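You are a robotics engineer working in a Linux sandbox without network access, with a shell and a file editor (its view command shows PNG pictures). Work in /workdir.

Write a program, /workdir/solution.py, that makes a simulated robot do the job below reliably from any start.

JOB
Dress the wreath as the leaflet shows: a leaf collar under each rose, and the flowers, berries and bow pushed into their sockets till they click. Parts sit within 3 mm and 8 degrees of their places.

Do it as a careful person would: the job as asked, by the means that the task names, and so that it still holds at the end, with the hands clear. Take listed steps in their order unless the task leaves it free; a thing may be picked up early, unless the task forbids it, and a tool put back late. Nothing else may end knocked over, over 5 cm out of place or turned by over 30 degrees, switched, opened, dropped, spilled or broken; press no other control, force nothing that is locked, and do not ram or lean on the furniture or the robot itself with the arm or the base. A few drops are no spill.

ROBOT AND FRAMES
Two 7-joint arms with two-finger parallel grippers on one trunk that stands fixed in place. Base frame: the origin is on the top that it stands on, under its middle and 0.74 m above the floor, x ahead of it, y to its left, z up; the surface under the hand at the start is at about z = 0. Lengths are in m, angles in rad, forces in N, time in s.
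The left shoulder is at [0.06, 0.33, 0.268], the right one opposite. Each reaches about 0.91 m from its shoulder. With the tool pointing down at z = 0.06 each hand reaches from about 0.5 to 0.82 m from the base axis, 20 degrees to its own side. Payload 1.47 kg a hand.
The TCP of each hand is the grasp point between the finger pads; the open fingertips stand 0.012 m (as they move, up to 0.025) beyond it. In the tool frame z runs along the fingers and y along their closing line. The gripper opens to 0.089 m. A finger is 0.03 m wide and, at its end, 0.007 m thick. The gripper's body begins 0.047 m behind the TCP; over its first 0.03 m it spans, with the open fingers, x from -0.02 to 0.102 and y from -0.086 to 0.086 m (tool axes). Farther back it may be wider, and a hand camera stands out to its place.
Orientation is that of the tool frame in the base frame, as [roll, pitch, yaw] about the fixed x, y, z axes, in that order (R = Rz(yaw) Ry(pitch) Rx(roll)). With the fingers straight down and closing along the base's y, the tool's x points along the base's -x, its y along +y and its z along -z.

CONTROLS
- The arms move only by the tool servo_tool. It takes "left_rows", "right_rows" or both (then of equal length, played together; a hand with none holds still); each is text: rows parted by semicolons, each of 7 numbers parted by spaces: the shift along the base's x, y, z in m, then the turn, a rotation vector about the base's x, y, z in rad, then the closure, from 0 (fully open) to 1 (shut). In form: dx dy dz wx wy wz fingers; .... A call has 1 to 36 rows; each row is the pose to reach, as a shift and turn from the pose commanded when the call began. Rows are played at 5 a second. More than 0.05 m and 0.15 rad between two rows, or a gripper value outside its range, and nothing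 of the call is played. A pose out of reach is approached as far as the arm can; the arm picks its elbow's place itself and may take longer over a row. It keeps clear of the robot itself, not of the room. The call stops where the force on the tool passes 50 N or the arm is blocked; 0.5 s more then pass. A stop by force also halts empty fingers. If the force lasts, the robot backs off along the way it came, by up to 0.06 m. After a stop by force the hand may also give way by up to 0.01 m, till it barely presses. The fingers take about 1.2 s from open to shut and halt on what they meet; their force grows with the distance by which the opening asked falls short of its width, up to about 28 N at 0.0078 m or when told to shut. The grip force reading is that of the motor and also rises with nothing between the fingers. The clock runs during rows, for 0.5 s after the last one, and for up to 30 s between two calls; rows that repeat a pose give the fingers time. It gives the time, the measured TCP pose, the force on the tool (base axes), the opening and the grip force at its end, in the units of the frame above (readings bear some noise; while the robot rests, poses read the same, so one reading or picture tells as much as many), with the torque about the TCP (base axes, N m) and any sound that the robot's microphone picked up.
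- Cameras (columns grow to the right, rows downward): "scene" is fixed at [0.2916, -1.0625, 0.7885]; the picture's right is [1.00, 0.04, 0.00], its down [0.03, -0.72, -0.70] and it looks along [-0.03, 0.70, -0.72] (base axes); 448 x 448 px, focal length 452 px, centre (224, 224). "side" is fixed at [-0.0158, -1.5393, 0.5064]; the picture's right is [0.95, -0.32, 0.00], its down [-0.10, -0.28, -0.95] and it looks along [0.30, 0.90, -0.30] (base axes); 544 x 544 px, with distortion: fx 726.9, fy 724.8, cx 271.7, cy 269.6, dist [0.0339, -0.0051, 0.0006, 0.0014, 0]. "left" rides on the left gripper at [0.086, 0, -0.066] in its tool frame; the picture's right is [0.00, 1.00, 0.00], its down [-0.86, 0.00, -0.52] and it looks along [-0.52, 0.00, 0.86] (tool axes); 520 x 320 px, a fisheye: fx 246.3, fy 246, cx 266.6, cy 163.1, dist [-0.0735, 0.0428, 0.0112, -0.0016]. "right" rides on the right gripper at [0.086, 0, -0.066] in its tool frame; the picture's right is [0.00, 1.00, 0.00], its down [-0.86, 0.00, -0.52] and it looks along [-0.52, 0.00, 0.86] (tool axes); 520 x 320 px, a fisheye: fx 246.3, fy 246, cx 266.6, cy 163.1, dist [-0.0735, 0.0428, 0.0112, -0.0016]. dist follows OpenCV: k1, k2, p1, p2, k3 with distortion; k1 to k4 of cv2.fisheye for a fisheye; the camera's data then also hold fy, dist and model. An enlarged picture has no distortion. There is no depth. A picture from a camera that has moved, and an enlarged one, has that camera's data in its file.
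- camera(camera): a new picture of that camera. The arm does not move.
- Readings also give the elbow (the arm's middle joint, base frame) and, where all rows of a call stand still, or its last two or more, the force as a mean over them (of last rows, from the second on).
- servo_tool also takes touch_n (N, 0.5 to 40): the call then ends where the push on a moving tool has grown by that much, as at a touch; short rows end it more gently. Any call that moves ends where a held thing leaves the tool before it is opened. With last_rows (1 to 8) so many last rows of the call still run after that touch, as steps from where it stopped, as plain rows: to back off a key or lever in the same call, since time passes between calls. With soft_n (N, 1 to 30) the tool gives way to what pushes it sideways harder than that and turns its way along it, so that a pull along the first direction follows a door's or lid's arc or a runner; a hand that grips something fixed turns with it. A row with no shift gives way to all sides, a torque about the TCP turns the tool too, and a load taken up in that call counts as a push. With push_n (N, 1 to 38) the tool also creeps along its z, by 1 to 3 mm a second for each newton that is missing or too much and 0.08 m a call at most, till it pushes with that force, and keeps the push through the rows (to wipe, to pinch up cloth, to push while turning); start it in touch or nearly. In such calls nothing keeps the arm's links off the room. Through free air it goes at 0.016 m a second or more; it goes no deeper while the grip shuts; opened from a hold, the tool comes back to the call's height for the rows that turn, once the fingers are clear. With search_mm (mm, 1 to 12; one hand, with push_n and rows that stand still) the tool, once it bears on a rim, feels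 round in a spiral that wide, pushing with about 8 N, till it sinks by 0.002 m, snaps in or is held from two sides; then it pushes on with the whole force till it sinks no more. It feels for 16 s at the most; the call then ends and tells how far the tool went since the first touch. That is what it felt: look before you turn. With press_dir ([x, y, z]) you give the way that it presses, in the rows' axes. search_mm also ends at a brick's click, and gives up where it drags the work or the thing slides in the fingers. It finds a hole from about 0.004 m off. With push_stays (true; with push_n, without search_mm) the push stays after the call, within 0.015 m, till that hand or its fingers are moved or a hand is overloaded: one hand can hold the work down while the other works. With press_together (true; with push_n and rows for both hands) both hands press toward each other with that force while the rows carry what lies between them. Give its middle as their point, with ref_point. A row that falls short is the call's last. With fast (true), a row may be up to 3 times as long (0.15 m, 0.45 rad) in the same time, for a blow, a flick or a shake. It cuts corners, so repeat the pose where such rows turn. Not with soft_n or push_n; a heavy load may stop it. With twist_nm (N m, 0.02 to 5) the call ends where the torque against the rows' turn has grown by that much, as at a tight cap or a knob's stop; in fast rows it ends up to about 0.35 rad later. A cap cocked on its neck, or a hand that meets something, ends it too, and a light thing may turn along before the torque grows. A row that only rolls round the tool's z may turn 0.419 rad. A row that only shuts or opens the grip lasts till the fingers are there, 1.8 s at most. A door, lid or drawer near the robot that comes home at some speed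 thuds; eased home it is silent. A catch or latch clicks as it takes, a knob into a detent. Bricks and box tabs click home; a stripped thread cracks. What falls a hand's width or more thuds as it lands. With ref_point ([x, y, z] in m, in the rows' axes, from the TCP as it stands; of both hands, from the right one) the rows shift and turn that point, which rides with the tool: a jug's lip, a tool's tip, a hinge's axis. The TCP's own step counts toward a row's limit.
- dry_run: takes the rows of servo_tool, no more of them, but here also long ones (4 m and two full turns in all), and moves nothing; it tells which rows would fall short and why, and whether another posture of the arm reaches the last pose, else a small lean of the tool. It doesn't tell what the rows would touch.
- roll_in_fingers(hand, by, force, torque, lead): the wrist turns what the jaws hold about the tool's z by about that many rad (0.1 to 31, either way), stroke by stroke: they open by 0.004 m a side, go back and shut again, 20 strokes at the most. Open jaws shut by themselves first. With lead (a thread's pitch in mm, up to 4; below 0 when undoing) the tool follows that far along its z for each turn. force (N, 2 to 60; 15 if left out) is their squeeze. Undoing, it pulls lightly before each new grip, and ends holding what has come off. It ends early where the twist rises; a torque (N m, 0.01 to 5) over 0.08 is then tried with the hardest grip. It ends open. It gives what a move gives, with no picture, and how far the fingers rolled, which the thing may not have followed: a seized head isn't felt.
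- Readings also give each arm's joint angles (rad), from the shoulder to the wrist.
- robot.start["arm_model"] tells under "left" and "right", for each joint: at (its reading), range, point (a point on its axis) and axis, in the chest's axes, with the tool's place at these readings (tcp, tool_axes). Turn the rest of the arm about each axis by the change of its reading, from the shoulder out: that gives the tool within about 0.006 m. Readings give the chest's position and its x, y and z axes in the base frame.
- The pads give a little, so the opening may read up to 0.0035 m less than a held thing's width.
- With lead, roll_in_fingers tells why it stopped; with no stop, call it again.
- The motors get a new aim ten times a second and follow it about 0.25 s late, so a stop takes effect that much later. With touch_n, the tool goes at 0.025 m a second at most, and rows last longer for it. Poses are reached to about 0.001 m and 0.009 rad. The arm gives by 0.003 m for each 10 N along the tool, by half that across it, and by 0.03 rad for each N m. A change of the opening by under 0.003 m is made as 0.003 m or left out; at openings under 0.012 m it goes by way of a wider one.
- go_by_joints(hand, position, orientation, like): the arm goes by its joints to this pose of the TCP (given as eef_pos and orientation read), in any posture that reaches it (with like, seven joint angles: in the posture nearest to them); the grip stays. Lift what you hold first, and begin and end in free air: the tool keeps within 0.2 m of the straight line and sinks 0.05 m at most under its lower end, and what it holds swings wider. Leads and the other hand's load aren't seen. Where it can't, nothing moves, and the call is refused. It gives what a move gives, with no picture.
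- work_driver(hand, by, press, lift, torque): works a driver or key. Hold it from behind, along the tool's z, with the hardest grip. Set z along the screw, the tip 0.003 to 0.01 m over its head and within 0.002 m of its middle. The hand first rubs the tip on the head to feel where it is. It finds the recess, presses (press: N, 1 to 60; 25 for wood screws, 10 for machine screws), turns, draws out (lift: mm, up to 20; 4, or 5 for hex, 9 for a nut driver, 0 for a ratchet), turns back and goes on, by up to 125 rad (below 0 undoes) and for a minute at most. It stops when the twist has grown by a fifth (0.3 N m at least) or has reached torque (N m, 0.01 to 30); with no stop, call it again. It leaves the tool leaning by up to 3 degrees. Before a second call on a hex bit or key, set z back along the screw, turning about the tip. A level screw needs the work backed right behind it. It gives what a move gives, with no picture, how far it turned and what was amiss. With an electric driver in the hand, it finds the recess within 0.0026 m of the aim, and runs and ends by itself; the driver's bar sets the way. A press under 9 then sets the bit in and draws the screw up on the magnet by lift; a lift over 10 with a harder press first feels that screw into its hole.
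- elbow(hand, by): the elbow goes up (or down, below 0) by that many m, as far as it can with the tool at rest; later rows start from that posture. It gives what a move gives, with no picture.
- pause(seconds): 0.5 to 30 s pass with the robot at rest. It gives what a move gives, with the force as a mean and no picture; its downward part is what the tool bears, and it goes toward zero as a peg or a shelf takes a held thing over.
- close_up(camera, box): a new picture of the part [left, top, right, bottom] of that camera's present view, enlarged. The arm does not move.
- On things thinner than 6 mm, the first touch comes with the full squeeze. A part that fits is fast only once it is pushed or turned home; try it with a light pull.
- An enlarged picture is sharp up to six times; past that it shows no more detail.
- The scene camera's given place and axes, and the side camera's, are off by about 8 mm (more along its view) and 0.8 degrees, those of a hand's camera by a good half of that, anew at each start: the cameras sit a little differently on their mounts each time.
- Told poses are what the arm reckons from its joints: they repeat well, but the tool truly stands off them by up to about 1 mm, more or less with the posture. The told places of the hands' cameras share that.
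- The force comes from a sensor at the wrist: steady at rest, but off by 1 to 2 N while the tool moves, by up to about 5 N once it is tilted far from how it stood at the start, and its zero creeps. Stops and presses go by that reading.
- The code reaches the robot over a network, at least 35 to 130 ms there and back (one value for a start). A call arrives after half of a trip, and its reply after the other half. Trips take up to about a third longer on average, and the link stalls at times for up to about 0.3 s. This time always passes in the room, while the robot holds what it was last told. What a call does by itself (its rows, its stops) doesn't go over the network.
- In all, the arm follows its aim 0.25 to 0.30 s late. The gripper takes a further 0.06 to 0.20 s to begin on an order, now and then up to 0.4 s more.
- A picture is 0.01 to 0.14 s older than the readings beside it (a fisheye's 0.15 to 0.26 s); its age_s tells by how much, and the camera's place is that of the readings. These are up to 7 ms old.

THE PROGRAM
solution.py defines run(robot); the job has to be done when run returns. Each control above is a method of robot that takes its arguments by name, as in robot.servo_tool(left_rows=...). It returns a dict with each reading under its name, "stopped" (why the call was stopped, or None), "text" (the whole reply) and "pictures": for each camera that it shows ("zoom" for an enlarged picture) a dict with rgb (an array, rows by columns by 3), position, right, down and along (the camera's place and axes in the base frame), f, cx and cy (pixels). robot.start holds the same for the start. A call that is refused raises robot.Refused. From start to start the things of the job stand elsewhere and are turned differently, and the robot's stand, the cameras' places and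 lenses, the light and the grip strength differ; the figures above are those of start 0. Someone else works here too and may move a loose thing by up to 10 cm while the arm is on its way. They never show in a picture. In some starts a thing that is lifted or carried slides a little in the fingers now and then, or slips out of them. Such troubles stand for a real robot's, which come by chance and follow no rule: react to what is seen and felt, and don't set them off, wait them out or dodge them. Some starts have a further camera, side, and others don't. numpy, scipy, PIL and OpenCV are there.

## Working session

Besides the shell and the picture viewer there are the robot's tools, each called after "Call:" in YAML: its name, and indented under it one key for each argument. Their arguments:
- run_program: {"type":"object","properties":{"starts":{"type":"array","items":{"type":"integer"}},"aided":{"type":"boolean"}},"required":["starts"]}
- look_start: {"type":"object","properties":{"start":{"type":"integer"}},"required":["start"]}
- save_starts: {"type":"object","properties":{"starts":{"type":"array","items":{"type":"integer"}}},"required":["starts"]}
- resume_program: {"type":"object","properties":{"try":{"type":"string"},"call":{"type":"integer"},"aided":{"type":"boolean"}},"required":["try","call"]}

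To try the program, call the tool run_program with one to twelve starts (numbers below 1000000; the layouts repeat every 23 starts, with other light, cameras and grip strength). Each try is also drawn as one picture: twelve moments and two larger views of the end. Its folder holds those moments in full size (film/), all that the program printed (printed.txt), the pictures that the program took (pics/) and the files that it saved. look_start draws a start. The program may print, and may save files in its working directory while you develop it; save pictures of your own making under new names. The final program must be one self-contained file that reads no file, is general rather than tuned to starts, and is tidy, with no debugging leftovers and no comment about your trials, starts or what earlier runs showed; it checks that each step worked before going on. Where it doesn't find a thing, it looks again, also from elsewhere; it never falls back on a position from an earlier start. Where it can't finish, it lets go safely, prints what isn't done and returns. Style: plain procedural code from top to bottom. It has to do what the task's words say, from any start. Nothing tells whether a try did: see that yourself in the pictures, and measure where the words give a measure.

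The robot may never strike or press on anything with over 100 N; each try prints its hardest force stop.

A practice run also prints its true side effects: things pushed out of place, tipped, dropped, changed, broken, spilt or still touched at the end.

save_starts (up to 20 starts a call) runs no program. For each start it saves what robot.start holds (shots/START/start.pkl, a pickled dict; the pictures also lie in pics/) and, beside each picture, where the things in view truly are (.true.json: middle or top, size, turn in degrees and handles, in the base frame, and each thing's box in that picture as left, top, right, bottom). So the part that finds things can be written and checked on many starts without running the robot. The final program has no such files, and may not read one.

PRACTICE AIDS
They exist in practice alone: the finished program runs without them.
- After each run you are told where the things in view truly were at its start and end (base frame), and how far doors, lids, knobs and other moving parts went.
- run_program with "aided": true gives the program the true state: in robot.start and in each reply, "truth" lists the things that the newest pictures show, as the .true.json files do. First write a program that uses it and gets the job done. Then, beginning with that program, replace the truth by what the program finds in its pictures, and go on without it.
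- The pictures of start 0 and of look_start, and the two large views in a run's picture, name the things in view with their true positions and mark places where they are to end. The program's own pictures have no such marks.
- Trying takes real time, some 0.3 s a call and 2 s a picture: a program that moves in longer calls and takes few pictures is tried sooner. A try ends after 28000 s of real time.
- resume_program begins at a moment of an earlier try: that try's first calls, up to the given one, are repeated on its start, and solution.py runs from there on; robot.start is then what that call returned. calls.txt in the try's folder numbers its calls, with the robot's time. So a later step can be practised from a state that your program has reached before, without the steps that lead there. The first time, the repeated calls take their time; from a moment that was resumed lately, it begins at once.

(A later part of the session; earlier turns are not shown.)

```bash
cd /workdir && wc main.py && sed -n 1,420p main.py
```

```text
 1093  6645 49902 main.py
"""Dresses the wreath as its leaflet shows.

The hand cameras are calibrated on the wreath's sockets. Each part is then found by its colour, its outline is
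fitted in pictures from several sides, and it is picked up. Collars are slipped over their sockets. For the other
parts the left camera first measures the stem in the right hand; then it is pushed into its socket till it clicks.
A part that lies the wrong way up is laid down, turned a good way, and picked up again.

A pose is a point and a matrix whose columns are the thing's axes. A part's z runs from its stem to its head.
"""
import heapq
import itertools

import cv2
import numpy as np
from scipy.optimize import least_squares
from scipy.spatial.transform import Rotation

UP = np.array([0.0, 0.0, 1.0])
MM = 0.001
world = {}


# ---------------------------------------------------------------- geometry

def unit(v):
    return np.asarray(v, float) / np.linalg.norm(v)


def turn(v):
    return cv2.Rodrigues(np.asarray(v, float))[0]


def turn_between(a, b):
    return Rotation.from_matrix(b @ a.T).as_rotvec()


def heading(angle):
    return np.array([np.cos(angle), np.sin(angle), 0.0])


def bearing(v):
    return np.arctan2(v[1], v[0])


def circle(n):
    return np.arange(n) * 2 * np.pi / n


def apart(a, b):
    return np.linalg.norm((np.asarray(a) - b)[..., :2], axis=-1)


def swing(a, b):
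    """The shortest rotation that takes direction a to direction b."""
    axis = np.cross(a, b)
    if np.linalg.norm(axis) < 1e-9:
        return np.eye(3) if a @ b > 0 else turn(np.pi * unit(np.cross(a, [0.6, 0.8, 0.1])))
    return turn(unit(axis) * np.arctan2(np.linalg.norm(axis), a @ b))


def facing(angle, lean=0.0):
    """Tool axes with the camera's side toward the bearing and the fingers down, leaning toward that side."""
    return turn(UP * angle) @ np.diag([1.0, -1.0, -1.0]) @ turn([0, lean, 0])


def lean_of(axes):
    return np.arccos(np.clip(-axes[2, 2], -1, 1))


def lathe(*profile):
    """Points on a round body, from pairs of radius and height in millimetres."""
    return np.array([r * heading(a) + h * UP for r, h in profile for a in circle(20)]) * MM


def slab(*corners):
    """Points of a body that is symmetric in y, in millimetres."""
    return np.array([(x, side * y, z) for x, y, z in corners for side in (1, -1)]) * MM


def ribbons(angle, *line):
    return [("head", slab(p, q, np.add(p, (0, 0, 0.6))) @ turn(UP * a).T)
            for a in (angle, -angle) for p, q in zip(line, line[1:])]


# ---------------------------------------------------------------- the kit

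# What the leaflet shows in each socket, going round from the teal patch.
LAYOUT = ["bow", "mum", "purple", "berry", "pink", "mum", "cream",
          "berry", "cream", "mum", "pink", "berry", "purple", "mum"]
ROSES = ("cream", "pink", "purple")

# The board with its fittings and the room's corner, from the table under the wreath's middle.
SOCKET_TOP, SEAT, BOARD_TOP = 0.046, 0.031, 0.009
SOCKETS = np.array([0.13 * heading(np.pi + a) + SOCKET_TOP * UP
                    for a in np.r_[0, np.linspace(0.5838, 2 * np.pi - 0.5838, 13)]])
HOLDERS = np.array([(140, 170), (-140, 170), (140, -170), (-140, -170), (135, -250), (135, -335), (135, -420),
                    (50, -245), (50, -330), (50, -415), (-35, -240), (-35, -320), (-35, -400), (-115, -310)]) * MM
BOARD = np.array([0.175, 0.46])
CORNER = np.array([0.40, 0.68])

# Each part as convex pieces, from the tip of its stem.
STEM = [("stem", lathe((1.4, 0), (2.5, 2), (2.5, 15)))]
CALYX = [("stem", lathe((7.5, 15), (9.5, 20)))]
ROSE = STEM + CALYX + [("head", lathe((16, 20), (20.5, 25), (26.3, 35), (19, 42), (4, 46)))]
SHAPES = {
    "cream": ROSE, "pink": ROSE, "purple": ROSE,
    "mum": STEM + CALYX + [("head", lathe((17, 20), (20, 25), (16.5, 33), (13, 36), (4, 39)))],
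    "berry": STEM + [("stem", lathe((7.5, 15), (11.5, 20.5))),
                     ("head", lathe((15.5, 20.5), (18.4, 26), (14, 36), (3, 43)))],
    "collar": [("head", lathe((12, 0), (12, 14)))]
    + [("head", slab((12, 4, 2), (21.5, 11.5, 3.5), (31.5, 7, 3.5), (39, 0, 3.5)) @ turn(UP * a).T)
       for a in circle(10)],
    "bow": STEM + [("head", slab((-7.5, 7, 18), (7.5, 7, 18), (-7.5, 7, 36), (7.5, 7, 36)))]
    + ribbons(1.61, (5.5, 5, 28.5), (37.5, 15.5, 36.5), (44, 17, 33), (46.5, 17.5, 26), (44.5, 17, 20.5),
              (34.5, 14, 17), (5, 5, 27))
    + ribbons(0.5, (7.5, 3.5, 25), (26, 7, 18), (46, 9.5, 20.5)),
}
# The height of a part's middle, its width in the fingers, how far the fingertips may go past its middle,
# and the area of its outline.
MIDDLE = dict.fromkeys(ROSES, 0.034) | {"mum": 0.027, "berry": 0.027, "collar": 0.010, "bow": 0.031}
WIDTH = dict.fromkeys(ROSES, 0.049) | {"mum": 0.040, "berry": 0.039, "collar": 0.024, "bow": 0.018}
DEPTHS = dict.fromkeys(ROSES + ("mum", "berry"), (0.010, 0.007, 0.004)) | {"collar": (0.004,), "bow": (0.005,)}
AREA = dict.fromkeys(ROSES, 15.5e-4) | {"mum": 8.7e-4, "berry": 8e-4, "collar": 24e-4, "bow": 15e-4}


def kit(points):
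    """From the board's frame to the base frame."""
    return np.asarray(points) @ world["axes"].T + world["origin"]


def in_kit(points):
    return (np.asarray(points) - world["origin"]) @ world["axes"]


def floor(points):
    return BOARD_TOP * (abs(in_kit(points)[..., :2]) < BOARD + 0.002).all(-1)


def corners(part):
    points = np.vstack([piece for _, piece in SHAPES[part["kind"]]])
    return (points - MIDDLE[part["kind"]] * UP) @ part["axes"].T + part["point"]


def seated(kind, socket):
    """The part as it is to sit; the bow's tails point outward."""
    point = kit(SOCKETS[socket] + (SEAT - SOCKET_TOP + MIDDLE[kind]) * UP)
    return {"kind": kind, "point": point, "axes": world["axes"] @ turn(UP * bearing(SOCKETS[socket]))}


# ---------------------------------------------------------------- pictures

def call(name, **arguments):
    reply = getattr(world["robot"], name)(**arguments)
    world["now"].update(reply)
    return reply


def pose(hand):
    now = world["now"]
    axes = Rotation.from_euler("xyz", now[hand + "_orientation"]).as_matrix()
    return now[hand + "_eef_pos"] - world["offset"][hand], axes


def tints(rgb):
    """Green over red, blue over green and brightness, as logarithms and relative to the wooden board."""
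    f = np.log(blur(rgb.astype(np.float32), 0.6) + 8)
    f = np.dstack([f[..., 1] - f[..., 0], f[..., 2] - f[..., 1], f.mean(2)])
    wood = f[(abs(f[..., 0] + 0.2) < 0.2) & (abs(f[..., 1] + 0.35) < 0.25) & (f[..., 2] > 4.2)]
    if len(wood) < 500:
        return f - np.float32([-0.19, -0.36, 5.0])
    return f - np.float32([np.percentile(wood[:, i], q) for i, q in enumerate((50, 35, 50))])


def camera(picture):
    cam = {"position": np.array(picture["position"]),
           "axes": np.stack([picture["right"], picture["down"], picture["along"]], 1),
           "f": np.array([picture["f"], picture.get("fy", picture["f"])]),
           "centre": np.array([picture["cx"], picture["cy"]]) - 0.5, "tints": tints(picture["rgb"])}
    if picture.get("model") == "fisheye":
        cam["fisheye"] = [*picture["dist"][::-1], 1]
    return cam


def remounted(cam, mount):
    return cam | {"position": cam["position"] + cam["axes"] @ mount[:3], "axes": cam["axes"] @ turn(mount[3:6])}


def seen_from(cam, point, axes):
    return cam | {"position": (cam["position"] - point) @ axes, "axes": axes.T @ cam["axes"]}


def project(cam, points):
    c = (np.asarray(points) - cam["position"]) @ cam["axes"]
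    if "fisheye" in cam:
        r = np.hypot(c[..., 0], c[..., 1]) + 1e-12
        angle = np.arctan2(r, c[..., 2])
        scale = angle * np.polyval(cam["fisheye"], angle ** 2) / r
    else:
        scale = 1 / np.maximum(c[..., 2], 1e-3)
    return c[..., :2] * scale[..., None] * cam["f"] + cam["centre"]


def snap(hand, point=None, radius=None):
    """A picture from a hand's camera: its whole view, or enlarged round a point."""
    if point is None:
        picture = call("camera", camera=hand)["pictures"][hand]
    else:
        lens, (tcp, axes) = world["lens"][hand], pose(hand)
        local, size = (point - tcp) @ axes, np.array(lens["tints"].shape[1::-1])
        half = min(radius / np.linalg.norm(local - lens["position"]) * lens["f"][0], size[1] / 2)
        middle = np.clip(project(lens, local), half, size - half)
        box = [int(round(v)) for v in (*(middle - half), *(middle + half))]
        picture = call("close_up", camera=hand, box=box)["pictures"]["zoom"]
    cam = remounted(camera(picture), world["mount"][hand])
    return cam | {"position": cam["position"] - world["offset"][hand]}


def plane(centre, half, res, axes=np.eye(3)):
    u, v = (np.arange(-int(h / res), int(h / res) + 1) * res for h in np.broadcast_to(half, 2))
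    return centre + u[None, :, None] * axes[:, 0] + v[:, None, None] * axes[:, 1]


def patch(cam, points):
    """The tints at a grid of points; what the picture does not show comes out black."""
    uv = project(cam, points).astype(np.float32)
    return cv2.remap(cam["tints"], uv[..., 0], uv[..., 1], cv2.INTER_LINEAR, borderValue=(0.2, 0.5, -3))


def blur(image, sigma):
    return cv2.GaussianBlur(image, (0, 0), sigma)


def ramp(x, width):
    return np.clip(0.5 + x / width, 0, 1)


def colours(tint, res):
    """How well each pixel matches each kind of part, a stem, and bare wood."""
    a, b, light = cv2.split(tint)
    lit = ramp(light + 1.9, 0.3)
    c = {"purple": ramp(b - 0.45, 0.15) * ramp(b + 1.35 * a, 0.2) * ramp(0.05 - a, 0.1),
         "pink": ramp(-a - 0.25, 0.1) * ramp(b + 0.25 * a - 0.17, 0.06) * ramp(-b - 1.35 * a, 0.2),
         "berry": ramp(-a - 0.6, 0.2) * ramp(0.17 - 0.25 * a - b, 0.06) * ramp(b + 0.25, 0.2),
         "mum": ramp(0.25 * light - b - 0.3, 0.12) * ramp(0.05 - a, 0.1),
         "bow": ramp(a - 0.27, 0.15) * ramp(b + 0.15 * a, 0.1) * lit,
         "collar": ramp(a - 0.17, 0.1) * ramp(0.1 - 0.3 * a - b, 0.1) * lit,
         "stem": ramp(a - 0.1, 0.1) * ramp(0.35 - b, 0.1) * ramp(-0.5 - light, 0.3) * ramp(0.75 - a, 0.1)}
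    plain = ramp(light + 1.5, 0.3) * np.clip(1 - sum(c.values()), 0, 1)

    # Cream is only a little paler than the wood round it, so its petals' edges count too.
    box = np.ones((int(0.0035 / res) * 2 + 1,) * 2, np.uint8)
    pale = np.uint8(np.clip(128 + 600 * (a + 0.1 * b - 0.2 * light) * plain, 0, 255))
    pale = (np.float32(pale) - cv2.medianBlur(pale, min(int(0.055 / res), 100) * 2 + 1)) / 600
    petals = cv2.erode(blur(abs(light - blur(light, 0.0015 / res)) * plain, 0.0015 / res), box)
    c["cream"] = plain * ramp(pale + 3 * np.minimum(petals, 0.03) - 0.065, 0.05)

    # A stem in shadow shows no green, but it is thin and dark.
    thin = ramp(cv2.morphologyEx(light, cv2.MORPH_BLACKHAT, box) - 0.45, 0.3)
    thin *= ramp(a + 0.1, 0.1) * ramp(-1 - light, 0.3)
    c["stem"] = np.maximum(c["stem"], 0.7 * thin)
    c["wood"] = plain * (1 - thin)
    return c


# ---------------------------------------------------------------- fitting a part's outline

def view(cam, kind, point, res, stem_weight=3):
    """A small pinhole view of the point, with the evidence for and against a part's head and its stem."""
    axes = swing(cam["axes"][:, 2], unit(point - cam["position"])) @ cam["axes"]
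    grid = plane(point, {"bow": 0.07, "collar": 0.055}.get(kind, 0.047), res, axes)
    c = colours(patch(cam, grid), res)
    head, stem, wood = c[kind], c["stem"] * (1 - c[kind]), np.maximum(c["wood"] - c[kind], 0)
    return {"position": cam["position"], "axes": axes, "f": np.linalg.norm(point - cam["position"]) / res,
            "centre": np.array(head.shape) // 2, "head": (head - wood - 0.5 * stem) * res ** 2,
            "stem": stem_weight * (stem - wood - head) * res ** 2}


def match(kind, views, point, axes):
    """How well the part at this pose fills its outline in the views: about 1 for a good match."""
    names, pieces = zip(*SHAPES[kind])
    points = corners({"kind": kind, "point": point, "axes": axes})
    cuts = np.cumsum([len(piece) for piece in pieces])[:-1]
    total = 0
    for v in views:
        outlines = list(zip(names, np.split(np.rint(project(v, points) * 16).astype(np.int32), cuts)))
        if (v["position"] - point) @ axes[:, 2] < 0:
            outlines.reverse()
        labels = np.zeros(v["head"].shape, np.uint8)
        for name, outline in outlines:
            cv2.fillConvexPoly(labels, cv2.convexHull(outline), 1 if name == "head" else 2, shift=4)
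        total += v["head"][labels == 1].sum() + v["stem"][labels == 2].sum()
    return total / len(views) / AREA[kind]


def climb(kind, views, point, axes, step, least, freedoms=6):
    """Improves a pose by ever smaller shifts, and turns about the part's middle and about its tip."""
    best = match(kind, views, point, axes)
    while step >= least:
        before = best
        for move in np.eye(6)[:freedoms]:
            for pivot in (0, MIDDLE[kind]) if move[3:5].any() else (0,):
                for d in (step * move, -step * move):
                    turned = axes @ turn(d[3:] / 0.025)
                    shifted = point + d[:3] + pivot * (turned[:, 2] - axes[:, 2])
                    score = match(kind, views, shifted, turned)
                    if score > best:
                        best, point, axes = score, shifted, turned
                        break
        if best == before:
            step /= 2
    return best, point, axes


def fit(kind, cams, point, guess=np.eye(3)):
    """The pose of a part near the point, whichever way it lies."""
    views = [view(cam, kind, point, MM) for cam in cams]
    leans = [np.eye(3), turn([np.pi, 0, 0])] + [turn(heading(a) * t) for t in (0.6, 1.2, 1.8, 2.4) for a in circle(10)]
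    if kind == "collar":
        starts, freedoms = [turn(UP * a / 10) for a in circle(3)], 6
    elif kind == "bow":
        starts, freedoms = [lean @ turn(UP * a) for lean in leans for a in circle(12)], 6
    else:
        starts, freedoms = leans, 5
        point = climb(kind, views, point, guess, 0.004, 0.002, 3)[1]
    starts = sorted(starts, key=lambda axes: -match(kind, views, point, axes))[:10 if kind == "bow" else 4]
    fits = [climb(kind, views, point, axes, 0.004, 0.001, freedoms) for axes in [guess] + starts]
    _, point, axes = max(fits, key=lambda f: f[0])
    views = [view(cam, kind, point, 0.5 * MM) for cam in cams]
    score, point, axes = climb(kind, views, point, axes, 0.001, 0.0001, freedoms)
    return {"kind": kind, "point": point, "axes": axes, "score": score}


def spot(cams, centre, half):
    """The places near the centre where the pictures agree on a loose part's colour."""
    res, found = 0.0015, []
    for height, kinds in ((0.034, ROSES + ("mum", "berry", "bow")), (0.012, ("collar",))):
        grid = plane(np.r_[centre[:2], height], half, res)
        maps = []
        for cam in cams:
            rays = cam["position"] - grid
            steep = ramp(rays[..., 2] / np.linalg.norm(rays, axis=2) - 0.6, 0.15).astype(np.float32)
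            maps.append({name: m * steep for name, m in colours(patch(cam, grid), res).items()})
        for kind in kinds:
            sigma = 0.2 * np.sqrt(AREA[kind]) / res * (1.5 if kind == "bow" else 1)
            known = sum(np.maximum(m[kind], m["wood"]) for m in maps)
            vote = blur(sum(m[kind] for m in maps), sigma) / (blur(known, sigma) + 0.5)
            peaks = (vote == cv2.dilate(vote, np.ones((25, 25), np.uint8))) & (vote > 0.35)
            peaks[[0, -1]] = peaks[:, [0, -1]] = False
            found += [{"kind": kind, "point": p, "axes": np.eye(3), "score": 0} for p in grid[peaks]]
    return [part for part in found if is_loose(part)]


def is_loose(part):
    """False for what is printed on the leaflet, belongs to the wreath or to the robot, or sits in its socket."""
    point, (foot, axes) = part["point"], world["leaflet"]
    across, behind = (point - foot) @ axes[:, 0], (point - foot) @ np.cross(UP, axes[:, 0])
    if abs(across) < 0.21 and behind > 0:
        return False
    if part["kind"] == "collar" and 0.07 < apart(point, world["origin"]) < 0.175:
        return False
    if any(apart(point, shoulder(hand)) < 0.075 for hand in ("left", "right")):
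        return False
    return all(apart(point, done["point"]) > 0.02 for done in world["done"] if done["kind"] == part["kind"])


# ---------------------------------------------------------------- the arms and the room round them

CRUISE = 0.09


def shoulder(hand):
    return np.add(world["arms"][hand]["point"][0], world["now"]["chest position"])


def chain(hand, joints):
    """The tool's pose, and each joint's axis and pivot, at these joint angles."""
    arm = world["arms"][hand]
    rotation, shift, spindles, pivots = np.eye(3), np.array(world["now"]["chest position"]), [], []
    for axis, point, angle in zip(np.array(arm["axis"]), np.array(arm["point"]), joints - arm["at"]):
        spindles.append(rotation @ axis)
        pivots.append(rotation @ point + shift)
        rotation = rotation @ turn(axis * angle)
        shift = pivots[-1] - rotation @ point
    return rotation @ arm["tcp"] + shift, rotation @ np.transpose(arm["tool_axes"]), np.array(spindles), np.array(pivots)


def posture(hand, point, axes):
    """Joint angles for a pose with the elbow upright and the arm clear of the walls, or None."""
    joints = np.array([bearing(point - 0.3 * axes[:, 2] - shoulder(hand)), 0, 0, 1.7, 0, 1.3, 0])
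    for _ in range(50):
        tcp, tool, spindles, pivots = chain(hand, joints)
        error = np.r_[point - tcp, 0.3 * turn_between(tool, axes)]
        if np.linalg.norm(error) < 2e-4:
            joints[6] = (joints[6] + np.pi) % (2 * np.pi) - np.pi
            low, high = np.transpose(world["arms"][hand]["range"])
            inside = (joints > low + 0.12).all() and (joints < high - 0.12).all() and joints[3] > 0.35
            return joints if inside and arm_is_clear(pivots) else None
        jacobian = np.vstack([np.cross(spindles, tcp - pivots).T, 0.3 * spindles.T]) * [1, 1, 0, 1, 1, 1, 1]
        step = jacobian.T @ np.linalg.solve(jacobian @ jacobian.T + 1e-4 * np.eye(6), error)
        joints += step * min(1, 0.5 / abs(step).max())
    return None


def arm_is_clear(pivots):
    if (in_kit(pivots[2:])[:, :2] > CORNER - 0.08).any() or pivots[2:, 2].min() < 0.14:
        return False
    return np.linalg.norm(world["tall"][:, None] - pivots[4:], axis=2).min() > 0.09


def fingertip(opening):
    """How far the fingertips stand beyond the TCP."""
    return 0.012 + 0.055 * (np.sqrt(1 - (0.6448 - (0.0888 - opening) / 0.11) ** 2) - 0.7644)


def hand_boxes(opening, tip):
    """The half of the hand on the tool's +y side, as lowest and highest corners: finger, links, body, camera."""
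    y = opening / 2
    return np.array([[(-0.015, y, tip - 0.012), (0.015, y + 0.007, tip)],
                     [(-0.015, y, tip - 0.045), (0.015, y + 0.015, tip - 0.012)],
                     [(-0.018, y, tip - 0.06), (0.018, y + 0.028, tip - 0.045)],
```

```bash
cd /workdir && sed -n 420,780p main.py
```

```text
                     [(-0.018, y, tip - 0.06), (0.018, y + 0.028, tip - 0.045)],
                     [(-0.018, 0, -0.11), (0.018, min(y + 0.05, 0.086), tip - 0.06)],
                     [(-0.035, 0, -0.17), (0.035, 0.055, -0.047)],
                     [(-0.058, 0, -0.26), (0.045, 0.045, -0.078)],
                     [(0.03, 0, -0.13), (0.108, 0.02, -0.047)]])


def box_corners(boxes, point, axes):
    picks = [(i, j, k, side) for i in (0, 1) for j in (0, 1) for k in (0, 1) for side in (1, -1)]
    local = np.stack([boxes[:, [i, j, k], [0, 1, 2]] * [1, side, 1] for i, j, k, side in picks], 1)
    return local @ axes.T + point


def room(boxes, point, axes, cloud):
    """The hand's least distance from the table, the walls and a cloud of points."""
    ends = box_corners(boxes, point, axes)
    least = min((ends[..., 2].min(1) - floor(ends).max(1)).min(), (CORNER - in_kit(ends)[..., :2]).min())
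    local = (cloud - point) @ axes
    local[:, 1] = abs(local[:, 1])
    gaps = np.maximum(boxes[:, None, 0] - local, local - boxes[:, None, 1])
    return min(least, (np.linalg.norm(np.maximum(gaps, 0), axis=2) + np.minimum(gaps.max(2), 0)).min(initial=1))


def filled(part):
    """Points all over a part, about 5 mm apart."""
    kind, points = part["kind"], []
    for _, piece in SHAPES[kind]:
        points += [(t * piece[:, None] + (1 - t) * piece).reshape(-1, 3) for t in (0, 0.25, 0.5)]
    points = np.vstack(points)
    points = points[np.unique(np.rint(points / 0.005), axis=0, return_index=True)[1]]
    return (points - MIDDLE[kind] * UP) @ part["axes"].T + part["point"]


def obstacles(point, parts):
    """Points on all that stands near the point."""
    ring = [r * heading(a) + SEAT * UP for r in np.arange(0.085, 0.156, 0.01) for a in circle(90)]
    sockets = [lathe((6, 0), (6, -7)) + socket for socket in SOCKETS]
    holders = [lathe((4, 25), (8.5, 25), (8.5, 17)) + np.r_[holder, 0] for holder in HOLDERS]
    others = [filled(part) for part in parts + world["done"] if apart(part["point"], point) < 0.18]
    cloud = np.vstack([kit(np.vstack(ring + sockets + holders)), *others])
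    return np.vstack([cloud[apart(cloud, point) < 0.15], world["tall"]])


def put_leaflet(x, y, yaw, spare):
    """Notes where the leaflet's easel stands, and keeps the arms that much farther from it."""
    foot = kit([x, y, 0])
    axes = world["axes"] @ turn(UP * (yaw - np.pi / 2)) @ turn([np.pi / 3, 0, 0])
    sheet = plane(foot + 0.15 * axes[:, 1] + spare * axes[:, 2], (0.215 + 3 * spare, 0.155), 0.014, axes)
    sides = [sheet[:, [0, -1]].reshape(-1, 3) * [1, 1, t] for t in np.arange(0, 1, 0.1)]
    world["leaflet"], world["tall"] = (foot, axes), np.vstack([sheet.reshape(-1, 3), *sides])


# ---------------------------------------------------------------- moving

def rows_text(hand, poses):
    tcp, tool = pose(hand)
    closure, rows, last = 1 - world["opening"][hand] / 0.0888, [], np.zeros(3)
    for point, axes in poses:
        spin = turn_between(tool, axes)
        if spin @ last < -1:
            spin *= 1 - 2 * np.pi / np.linalg.norm(spin)
        last = spin
        rows.append(" ".join("%.5f" % v for v in (*(point - tcp), *spin, closure)))
    return ";".join(rows)


def follow(hand, poses, step=0.045, rest=0, **how):
    """Moves the tool through the poses in straight lines. Returns what the robot said, and if it was stopped."""
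    path = []
    for (p0, r0), (p1, r1) in zip([pose(hand)] + poses, poses):
        spin = turn_between(r0, r1)
        n = int(max(np.linalg.norm(p1 - p0) / step, np.linalg.norm(spin) / 0.12)) + 1
        path += [(p0 + (p1 - p0) * t, turn(spin * t) @ r0) for t in np.arange(1, n + 1) / n]
    path += path[-1:] * rest
    said = ""
    while path:
        turned = [np.linalg.norm(turn_between(pose(hand)[1], axes)) > 2.2 for _, axes in path[:36]]
        n = turned.index(True) if any(turned) else 36
        reply = call("servo_tool", **{hand + "_rows": rows_text(hand, path[:n])}, **how)
        said, path = said + reply["text"], path[n:]
        if reply["stopped"]:
            print("   stopped:", reply["stopped"][:90], [l for l in said.split("\n") if "leant" in l or "heard" in l])
            return said, True
        if path and not is_at(hand, *last_pose(hand, reply, path), 0.06):
            return said, True
    return said, False


def last_pose(hand, reply, path):
    return path[0]


def is_at(hand, point, axes, tolerance):
    tcp, tool = pose(hand)
    return np.linalg.norm(tcp - point) < tolerance and np.linalg.norm(turn_between(tool, axes)) < 3 * tolerance + 0.02


def shift(hand, by, **how):
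    tcp, tool = pose(hand)
    return follow(hand, [(tcp + by, tool)], **how)


def settle(hand, point, axes):
    """Brings the tool to a pose nearby as exactly as it will go."""
    for _ in range(4):
        follow(hand, [(point, axes)], rest=1)
        if is_at(hand, point, axes, 0.0004):
            break


def grip(hand, opening):
    world["opening"][hand] = opening
    shift(hand, np.zeros(3), rest=1)
    return world["now"][hand + "_grip_width"]


def can_follow(hand, poses):
    return "every row is in reach" in call("dry_run", **{hand + "_rows": rows_text(hand, poses)})["text"]


def route(hand, point, axes):
    """A way to the pose: up, across above all the parts and clear of the leaflet and the walls, and down."""
    start, goal = np.array(world["now"][hand + "_joint angles"]), posture(hand, point, axes)
    if goal is None:
        return None
    way = [chain(hand, start + (goal - start) * t) for t in np.linspace(0, 1, int(abs(goal - start).max() / 0.36) + 2)]
    if not all(arm_is_clear(pivots + 0.1 * UP) for *_, pivots in way[1:]):
        return None
    way = [pose(hand)] + [w[:2] for w in way[1:-1]] + [(point, axes)]
    boxes, held = hand_boxes(world["now"][hand + "_grip_width"], 0.025), world["held"][hand]
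    load = corners(held) if held else np.zeros((1, 3))
    if held:
        reach = abs(load).max(0)
        boxes = np.vstack([boxes, [[(-reach[0], 0, 0), reach]]])
    for lift in np.arange(0, 0.25, 0.05):
        high = []
        for p, r in way:
            lowest = min(box_corners(boxes[:7], p, r)[..., 2].min(), (load @ r.T + p)[:, 2].min())
            high.append((p + UP * max(0, CRUISE + lift - lowest), r))
        between = [((p0 + p1) / 2, turn(turn_between(r0, r1) / 2) @ r0) for (p0, r0), (p1, r1) in zip(high, high[1:])]
        if all(room(boxes, p, r, world["tall"]) > 0.012 for p, r in high[1:] + between):
            return high + [(point, axes)]
    return None


def travel(hand, point, axes, then=()):
    """Takes the tool to the pose, if that and the poses to follow are in reach."""
    way = route(hand, point, axes)
    if way is None or not can_follow(hand, way + list(then)):
        return False
    way = [b for a, b in zip([pose(hand)] + way, way) if np.linalg.norm(a[0] - b[0]) > 0.002 or a[1] is not b[1]]
    follow(hand, way + [(point, axes)], rest=1)
    return is_at(hand, point, axes, 0.005)


def park(hand):
    if hand == "right":
        point, axes = shoulder(hand) + [0.12, -0.36, 0.05], facing(-0.6)
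    else:
        point, axes = shoulder(hand) + [0.43, -0.10, 0.35], facing(-0.2, 0.8)
    return is_at(hand, point, axes, 0.02) or travel(hand, point, axes)


def make_way(hand, point):
    """Parks the other arm if it may be in the way of work at the point."""
    if hand == "left":
        park("right")
    elif in_kit(point)[1] > 0.14 or in_kit(pose("left")[0])[1] < 0.38:
        park("left")


def choices(hand, options, boxes, cloud, least):
    """Of options (cost, point, axes), those that are clear and in reach, the best first; tight room costs more."""
    tool = pose(hand)[1]
    queue = [(cost + 0.01 * (3 - np.sum(tool * axes)), i, False) for i, (cost, _, axes) in enumerate(options)]
    heapq.heapify(queue)
    while queue:
        cost, i, is_clear = heapq.heappop(queue)
        _, point, axes = options[i]
        if not is_clear:
            space = room(boxes, point, axes, cloud)
            if space >= least:
                heapq.heappush(queue, (cost + 100 * max(0, 0.008 - space), i, True))
        elif posture(hand, point, axes) is not None:
            yield point, axes


# ---------------------------------------------------------------- finding the wreath, the leaflet and the parts

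def find_wreath(cams):
    """The rough place of the green ring."""
    grid = plane(np.array([0.4, -0.1, SEAT]), 0.65, 0.005)
    green = 0
    for cam in cams:
        a, b, light = cv2.split(patch(cam, grid))
        green = np.maximum(green, np.float32((a > 0.12) & (b < 0.1) & (light < -0.2) & (light > -2)))
    r = np.linalg.norm(plane(np.zeros(3), 0.16, 0.005), axis=2)
    ring, hole = np.float32((r > 0.10) & (r < 0.15)), np.float32(r < 0.08)
    _, _, _, (i, j) = cv2.minMaxLoc(cv2.filter2D(green, -1, ring / ring.sum() - hole / hole.sum()))
    return grid[j, i] * [1, 1, 0]


def socket_map(cam, centre, half, res):
    """How much each place at the sockets' height looks like a socket's light rim and dark hole."""
    r = np.linalg.norm(plane(np.zeros(3), 0.008, res), axis=2)
    rim = blur(np.float32((r > 0.003) & (r < 0.0058)) - 0.5 * np.float32(r < 0.0028), 0.0006 / res)
    grid, edge = plane(centre, half + 0.008, res), len(r) // 2
    tint = patch(cam, grid)
    score = cv2.matchTemplate(np.exp(tint[..., 2] + tint[..., 0] / 3), rim, cv2.TM_CCOEFF_NORMED)
    return score, grid[edge:-edge, edge:-edge], tint[edge:-edge, edge:-edge]


def place_sockets(cam, rough):
    """The wreath's place and turn, from the pattern of its sockets and the teal patch in one picture."""
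    score, grid, tint = socket_map(cam, rough + SOCKET_TOP * UP, 0.19, MM)
    score, teal = blur(np.maximum(score, 0) ** 4, 1.5), blur(colours(tint, MM)["bow"], 8)
    n, best = len(score) // 2, (0, None, None)
    for yaw in circle(240):
        spots = np.rint(SOCKETS @ turn(UP * yaw).T / MM).astype(int) + n
        windows = [np.s_[j - 50:j + 51, i - 50:i + 51] for i, j, _ in spots]
        _, top, _, (i, j) = cv2.minMaxLoc(sum(score[w] for w in windows) * (1 + teal[windows[0]]))
        if top > best[0]:
            best = top, grid[n - 50 + j, n - 50 + i] * [1, 1, 0], yaw
    return best[1:]


def find_socket(cam, point, half):
    res = 0.0004
    score, grid, _ = socket_map(cam, point, half, res)
    _, top, _, (i, j) = cv2.minMaxLoc(score)
    if top < 0.6 or not (0 < i < len(score) - 1 and 0 < j < len(score) - 1):
        return None
    fraction = [(a - c) / (2 * (a - 2 * b + c) - 1e-9) for a, b, c in (score[j, i - 1:i + 2], score[j - 1:j + 2, i])]
    return project(cam, grid[j, i] + res * np.r_[fraction, 0])


def solve_mount(cams, rough):
    """The camera's offset on its mount and the wreath's place and turn that explain the sockets in all pictures."""
    origin, yaw = place_sockets(cams[-1], rough)
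    if origin is None:
        return None
    x = np.r_[np.zeros(6), origin, yaw]

    def sockets(x):
        return SOCKETS @ turn(UP * x[9]).T + x[6:9]

    def errors(x):
        shown = [project(remounted(cam, x), sockets(x)) for cam in cams]
        return np.r_[np.ravel([shown[n][k] - uv for n, k, uv in seen]), 75 * x[:3], 40 * x[3:6], 300 * x[8]]

    for half in (0.016, 0.005, 0.003):
        seen = [(n, k, find_socket(remounted(cam, x), point, half))
                for n, cam in enumerate(cams) for k, point in enumerate(sockets(x))]
        seen = [s for s in seen if s[2] is not None]
        if len(seen) < 9 * len(cams):
            return None
        x = least_squares(errors, x, loss="soft_l1", f_scale=0.5).x
    print("   calibrated", len(cams), len(seen), errors(x)[:-7].std().round(2), (x[6:] * 1000).round(1))
    return x if np.median(abs(errors(x))) < 0.5 else None


def calibrate(hand):
    """Looks at the wreath with the hand turned several ways. Returns what solve_mount finds, or None."""
    middle = world["origin"] + SOCKET_TOP * UP
    outward, cams = bearing(middle - shoulder(hand)), []
    for spin, lean, height in ((2.1, 0, 0.2), (0, 0, 0.2), (-2.1, 0, 0.2), (0, 0.44, 0.18)):
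        if travel(hand, middle + height * UP, facing(outward + spin, lean)):
            cams.append(snap(hand, middle, 0.18))
    return solve_mount(cams, world["origin"]) if len(cams) >= 3 else None


def find_leaflet():
    """Finds the leaflet by its six printed rings, which are dark round a light middle."""
    cams = []
    for side in (1, -1):
        if travel("right", kit([0, 0.2 * side, 0.27]), world["axes"] @ facing(np.pi - 0.5 * side, -0.44)):
            cams.append(snap("right"))
    return fit_leaflet(cams)


def fit_leaflet(cams):
    rings = np.array([(u + r * 1.1 * np.cos(a), v + r * 0.95 * np.sin(a), 0) for r in (0.039, 0.022)
                      for u in (-0.135, 0, 0.135) for v in (0.068, 0.192) for a in circle(12)])
    places = plane(np.array([0.23, 0, 0]), (0.05, 0.12), 0.004).reshape(-1, 3)
    best = (0.15 * len(cams), None)
    for yaw in np.arange(-0.21, 0.22, 0.03):
        points = kit(places[:, None] + rings @ (turn(UP * (yaw - np.pi / 2)) @ turn([np.pi / 3, 0, 0])).T)
        light = [np.clip(patch(cam, points)[..., 2], -1.5, 0).reshape(len(places), 2, -1).mean(2) for cam in cams]
        contrast = sum((pair[:, 1] - pair[:, 0] for pair in light), np.zeros(len(places)))
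        if contrast.max() > best[0]:
            best = contrast.max(), (*places[contrast.argmax(), :2], yaw)
    print("   leaflet", round(best[0], 2), np.round(best[1], 3))
    return best[1]


def set_up():
    """Finds the wreath and the leaflet, and brings both arms' cameras and poses into one frame."""
    cams = [camera(picture) for picture in world["now"]["pictures"].values()]
    for _ in range(3):
        world["origin"] = find_wreath(cams[:1])
        put_leaflet(0.21, 0, 0, 0.025)
        solved = {}
        for hand in ("left", "right"):
            make_way(hand, world["origin"])
            solved[hand] = calibrate(hand)
            if solved[hand] is not None:
                world["origin"], world["axes"] = solved[hand][6:9], turn(UP * solved[hand][9])
                put_leaflet(0.21, 0, 0, 0.025)
        if all(x is not None for x in solved.values()):
            for hand, x in solved.items():
                world["mount"][hand], world["offset"][hand] = x[:6], x[6:9] - world["origin"]
            leaflet = find_leaflet()
            if leaflet:
                put_leaflet(*leaflet, 0.004)
            return True
        cams = [camera(call("camera", camera=name)["pictures"][name]) for name in ("scene", "left", "right")]
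    return False


def views_of(hand, point, out, up, radius, first=0.0):
    """Pictures of the point from three sides, as far apart as the arm can get."""
    make_way(hand, point)
    grip(hand, 0.0888)
    boxes, lens, options = hand_boxes(0.0888, 0.012), world["lens"][hand]["position"], []
    for angle in first + circle(12):
        for farther, spin in ((1, 0), (1, 0.6), (1, -0.6), (1.5, 0)):
            axes = facing(angle + spin)
            tcp = point + farther * out * heading(angle) + up * UP - axes @ lens
            joints = posture(hand, tcp, axes) if apart(tcp, shoulder(hand)) > 0.19 else None
            if joints is not None and room(boxes, tcp, axes, world["tall"]) > 0.02:
                options.append((heading(angle), joints[6], tcp, axes))
                break
    wrist, cams = world["now"][hand + "_joint angles"][6], []
    while len(options) + len(cams) >= 3 and len(cams) < 3:
        taken = [unit((cam["position"] - point) * [1, 1, 0]) for cam in cams]
        trios = itertools.combinations(options, 3 - len(cams))
        trio = max(trios, key=lambda trio: spread(taken + [o[0] for o in trio]) - 0.01 * min(abs(o[1] - wrist) for o in trio))
        ends = (min(trio, key=lambda o: o[1]), max(trio, key=lambda o: o[1]))
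        chosen = min(ends, key=lambda o: abs(o[1] - wrist))
        options = [o for o in options if o is not chosen]
        if travel(hand, *chosen[2:]):
            cams.append(snap(hand, point, radius) if radius else snap(hand))
            wrist = chosen[1]
    return cams


def spread(directions):
    gaps = [np.linalg.norm(a - b) for a, b in itertools.combinations(directions, 2)]
    return min(gaps) + sum(gaps)


def survey(first):
    """Notes roughly where all the loose parts are. Each survey looks from other sides."""
    cams = []
    for y in (-0.34, 0.3):
        cams += views_of("right", kit([0, y, 0.02]), 0.15, 0.3, None, first)
    world["parts"] = spot(cams, world["origin"], (0.36, 0.64))
    print("   survey", len(cams), [(p["kind"], *p["point"][:2].round(2).tolist()) for p in world["parts"]])


def look(hand, point, first):
```

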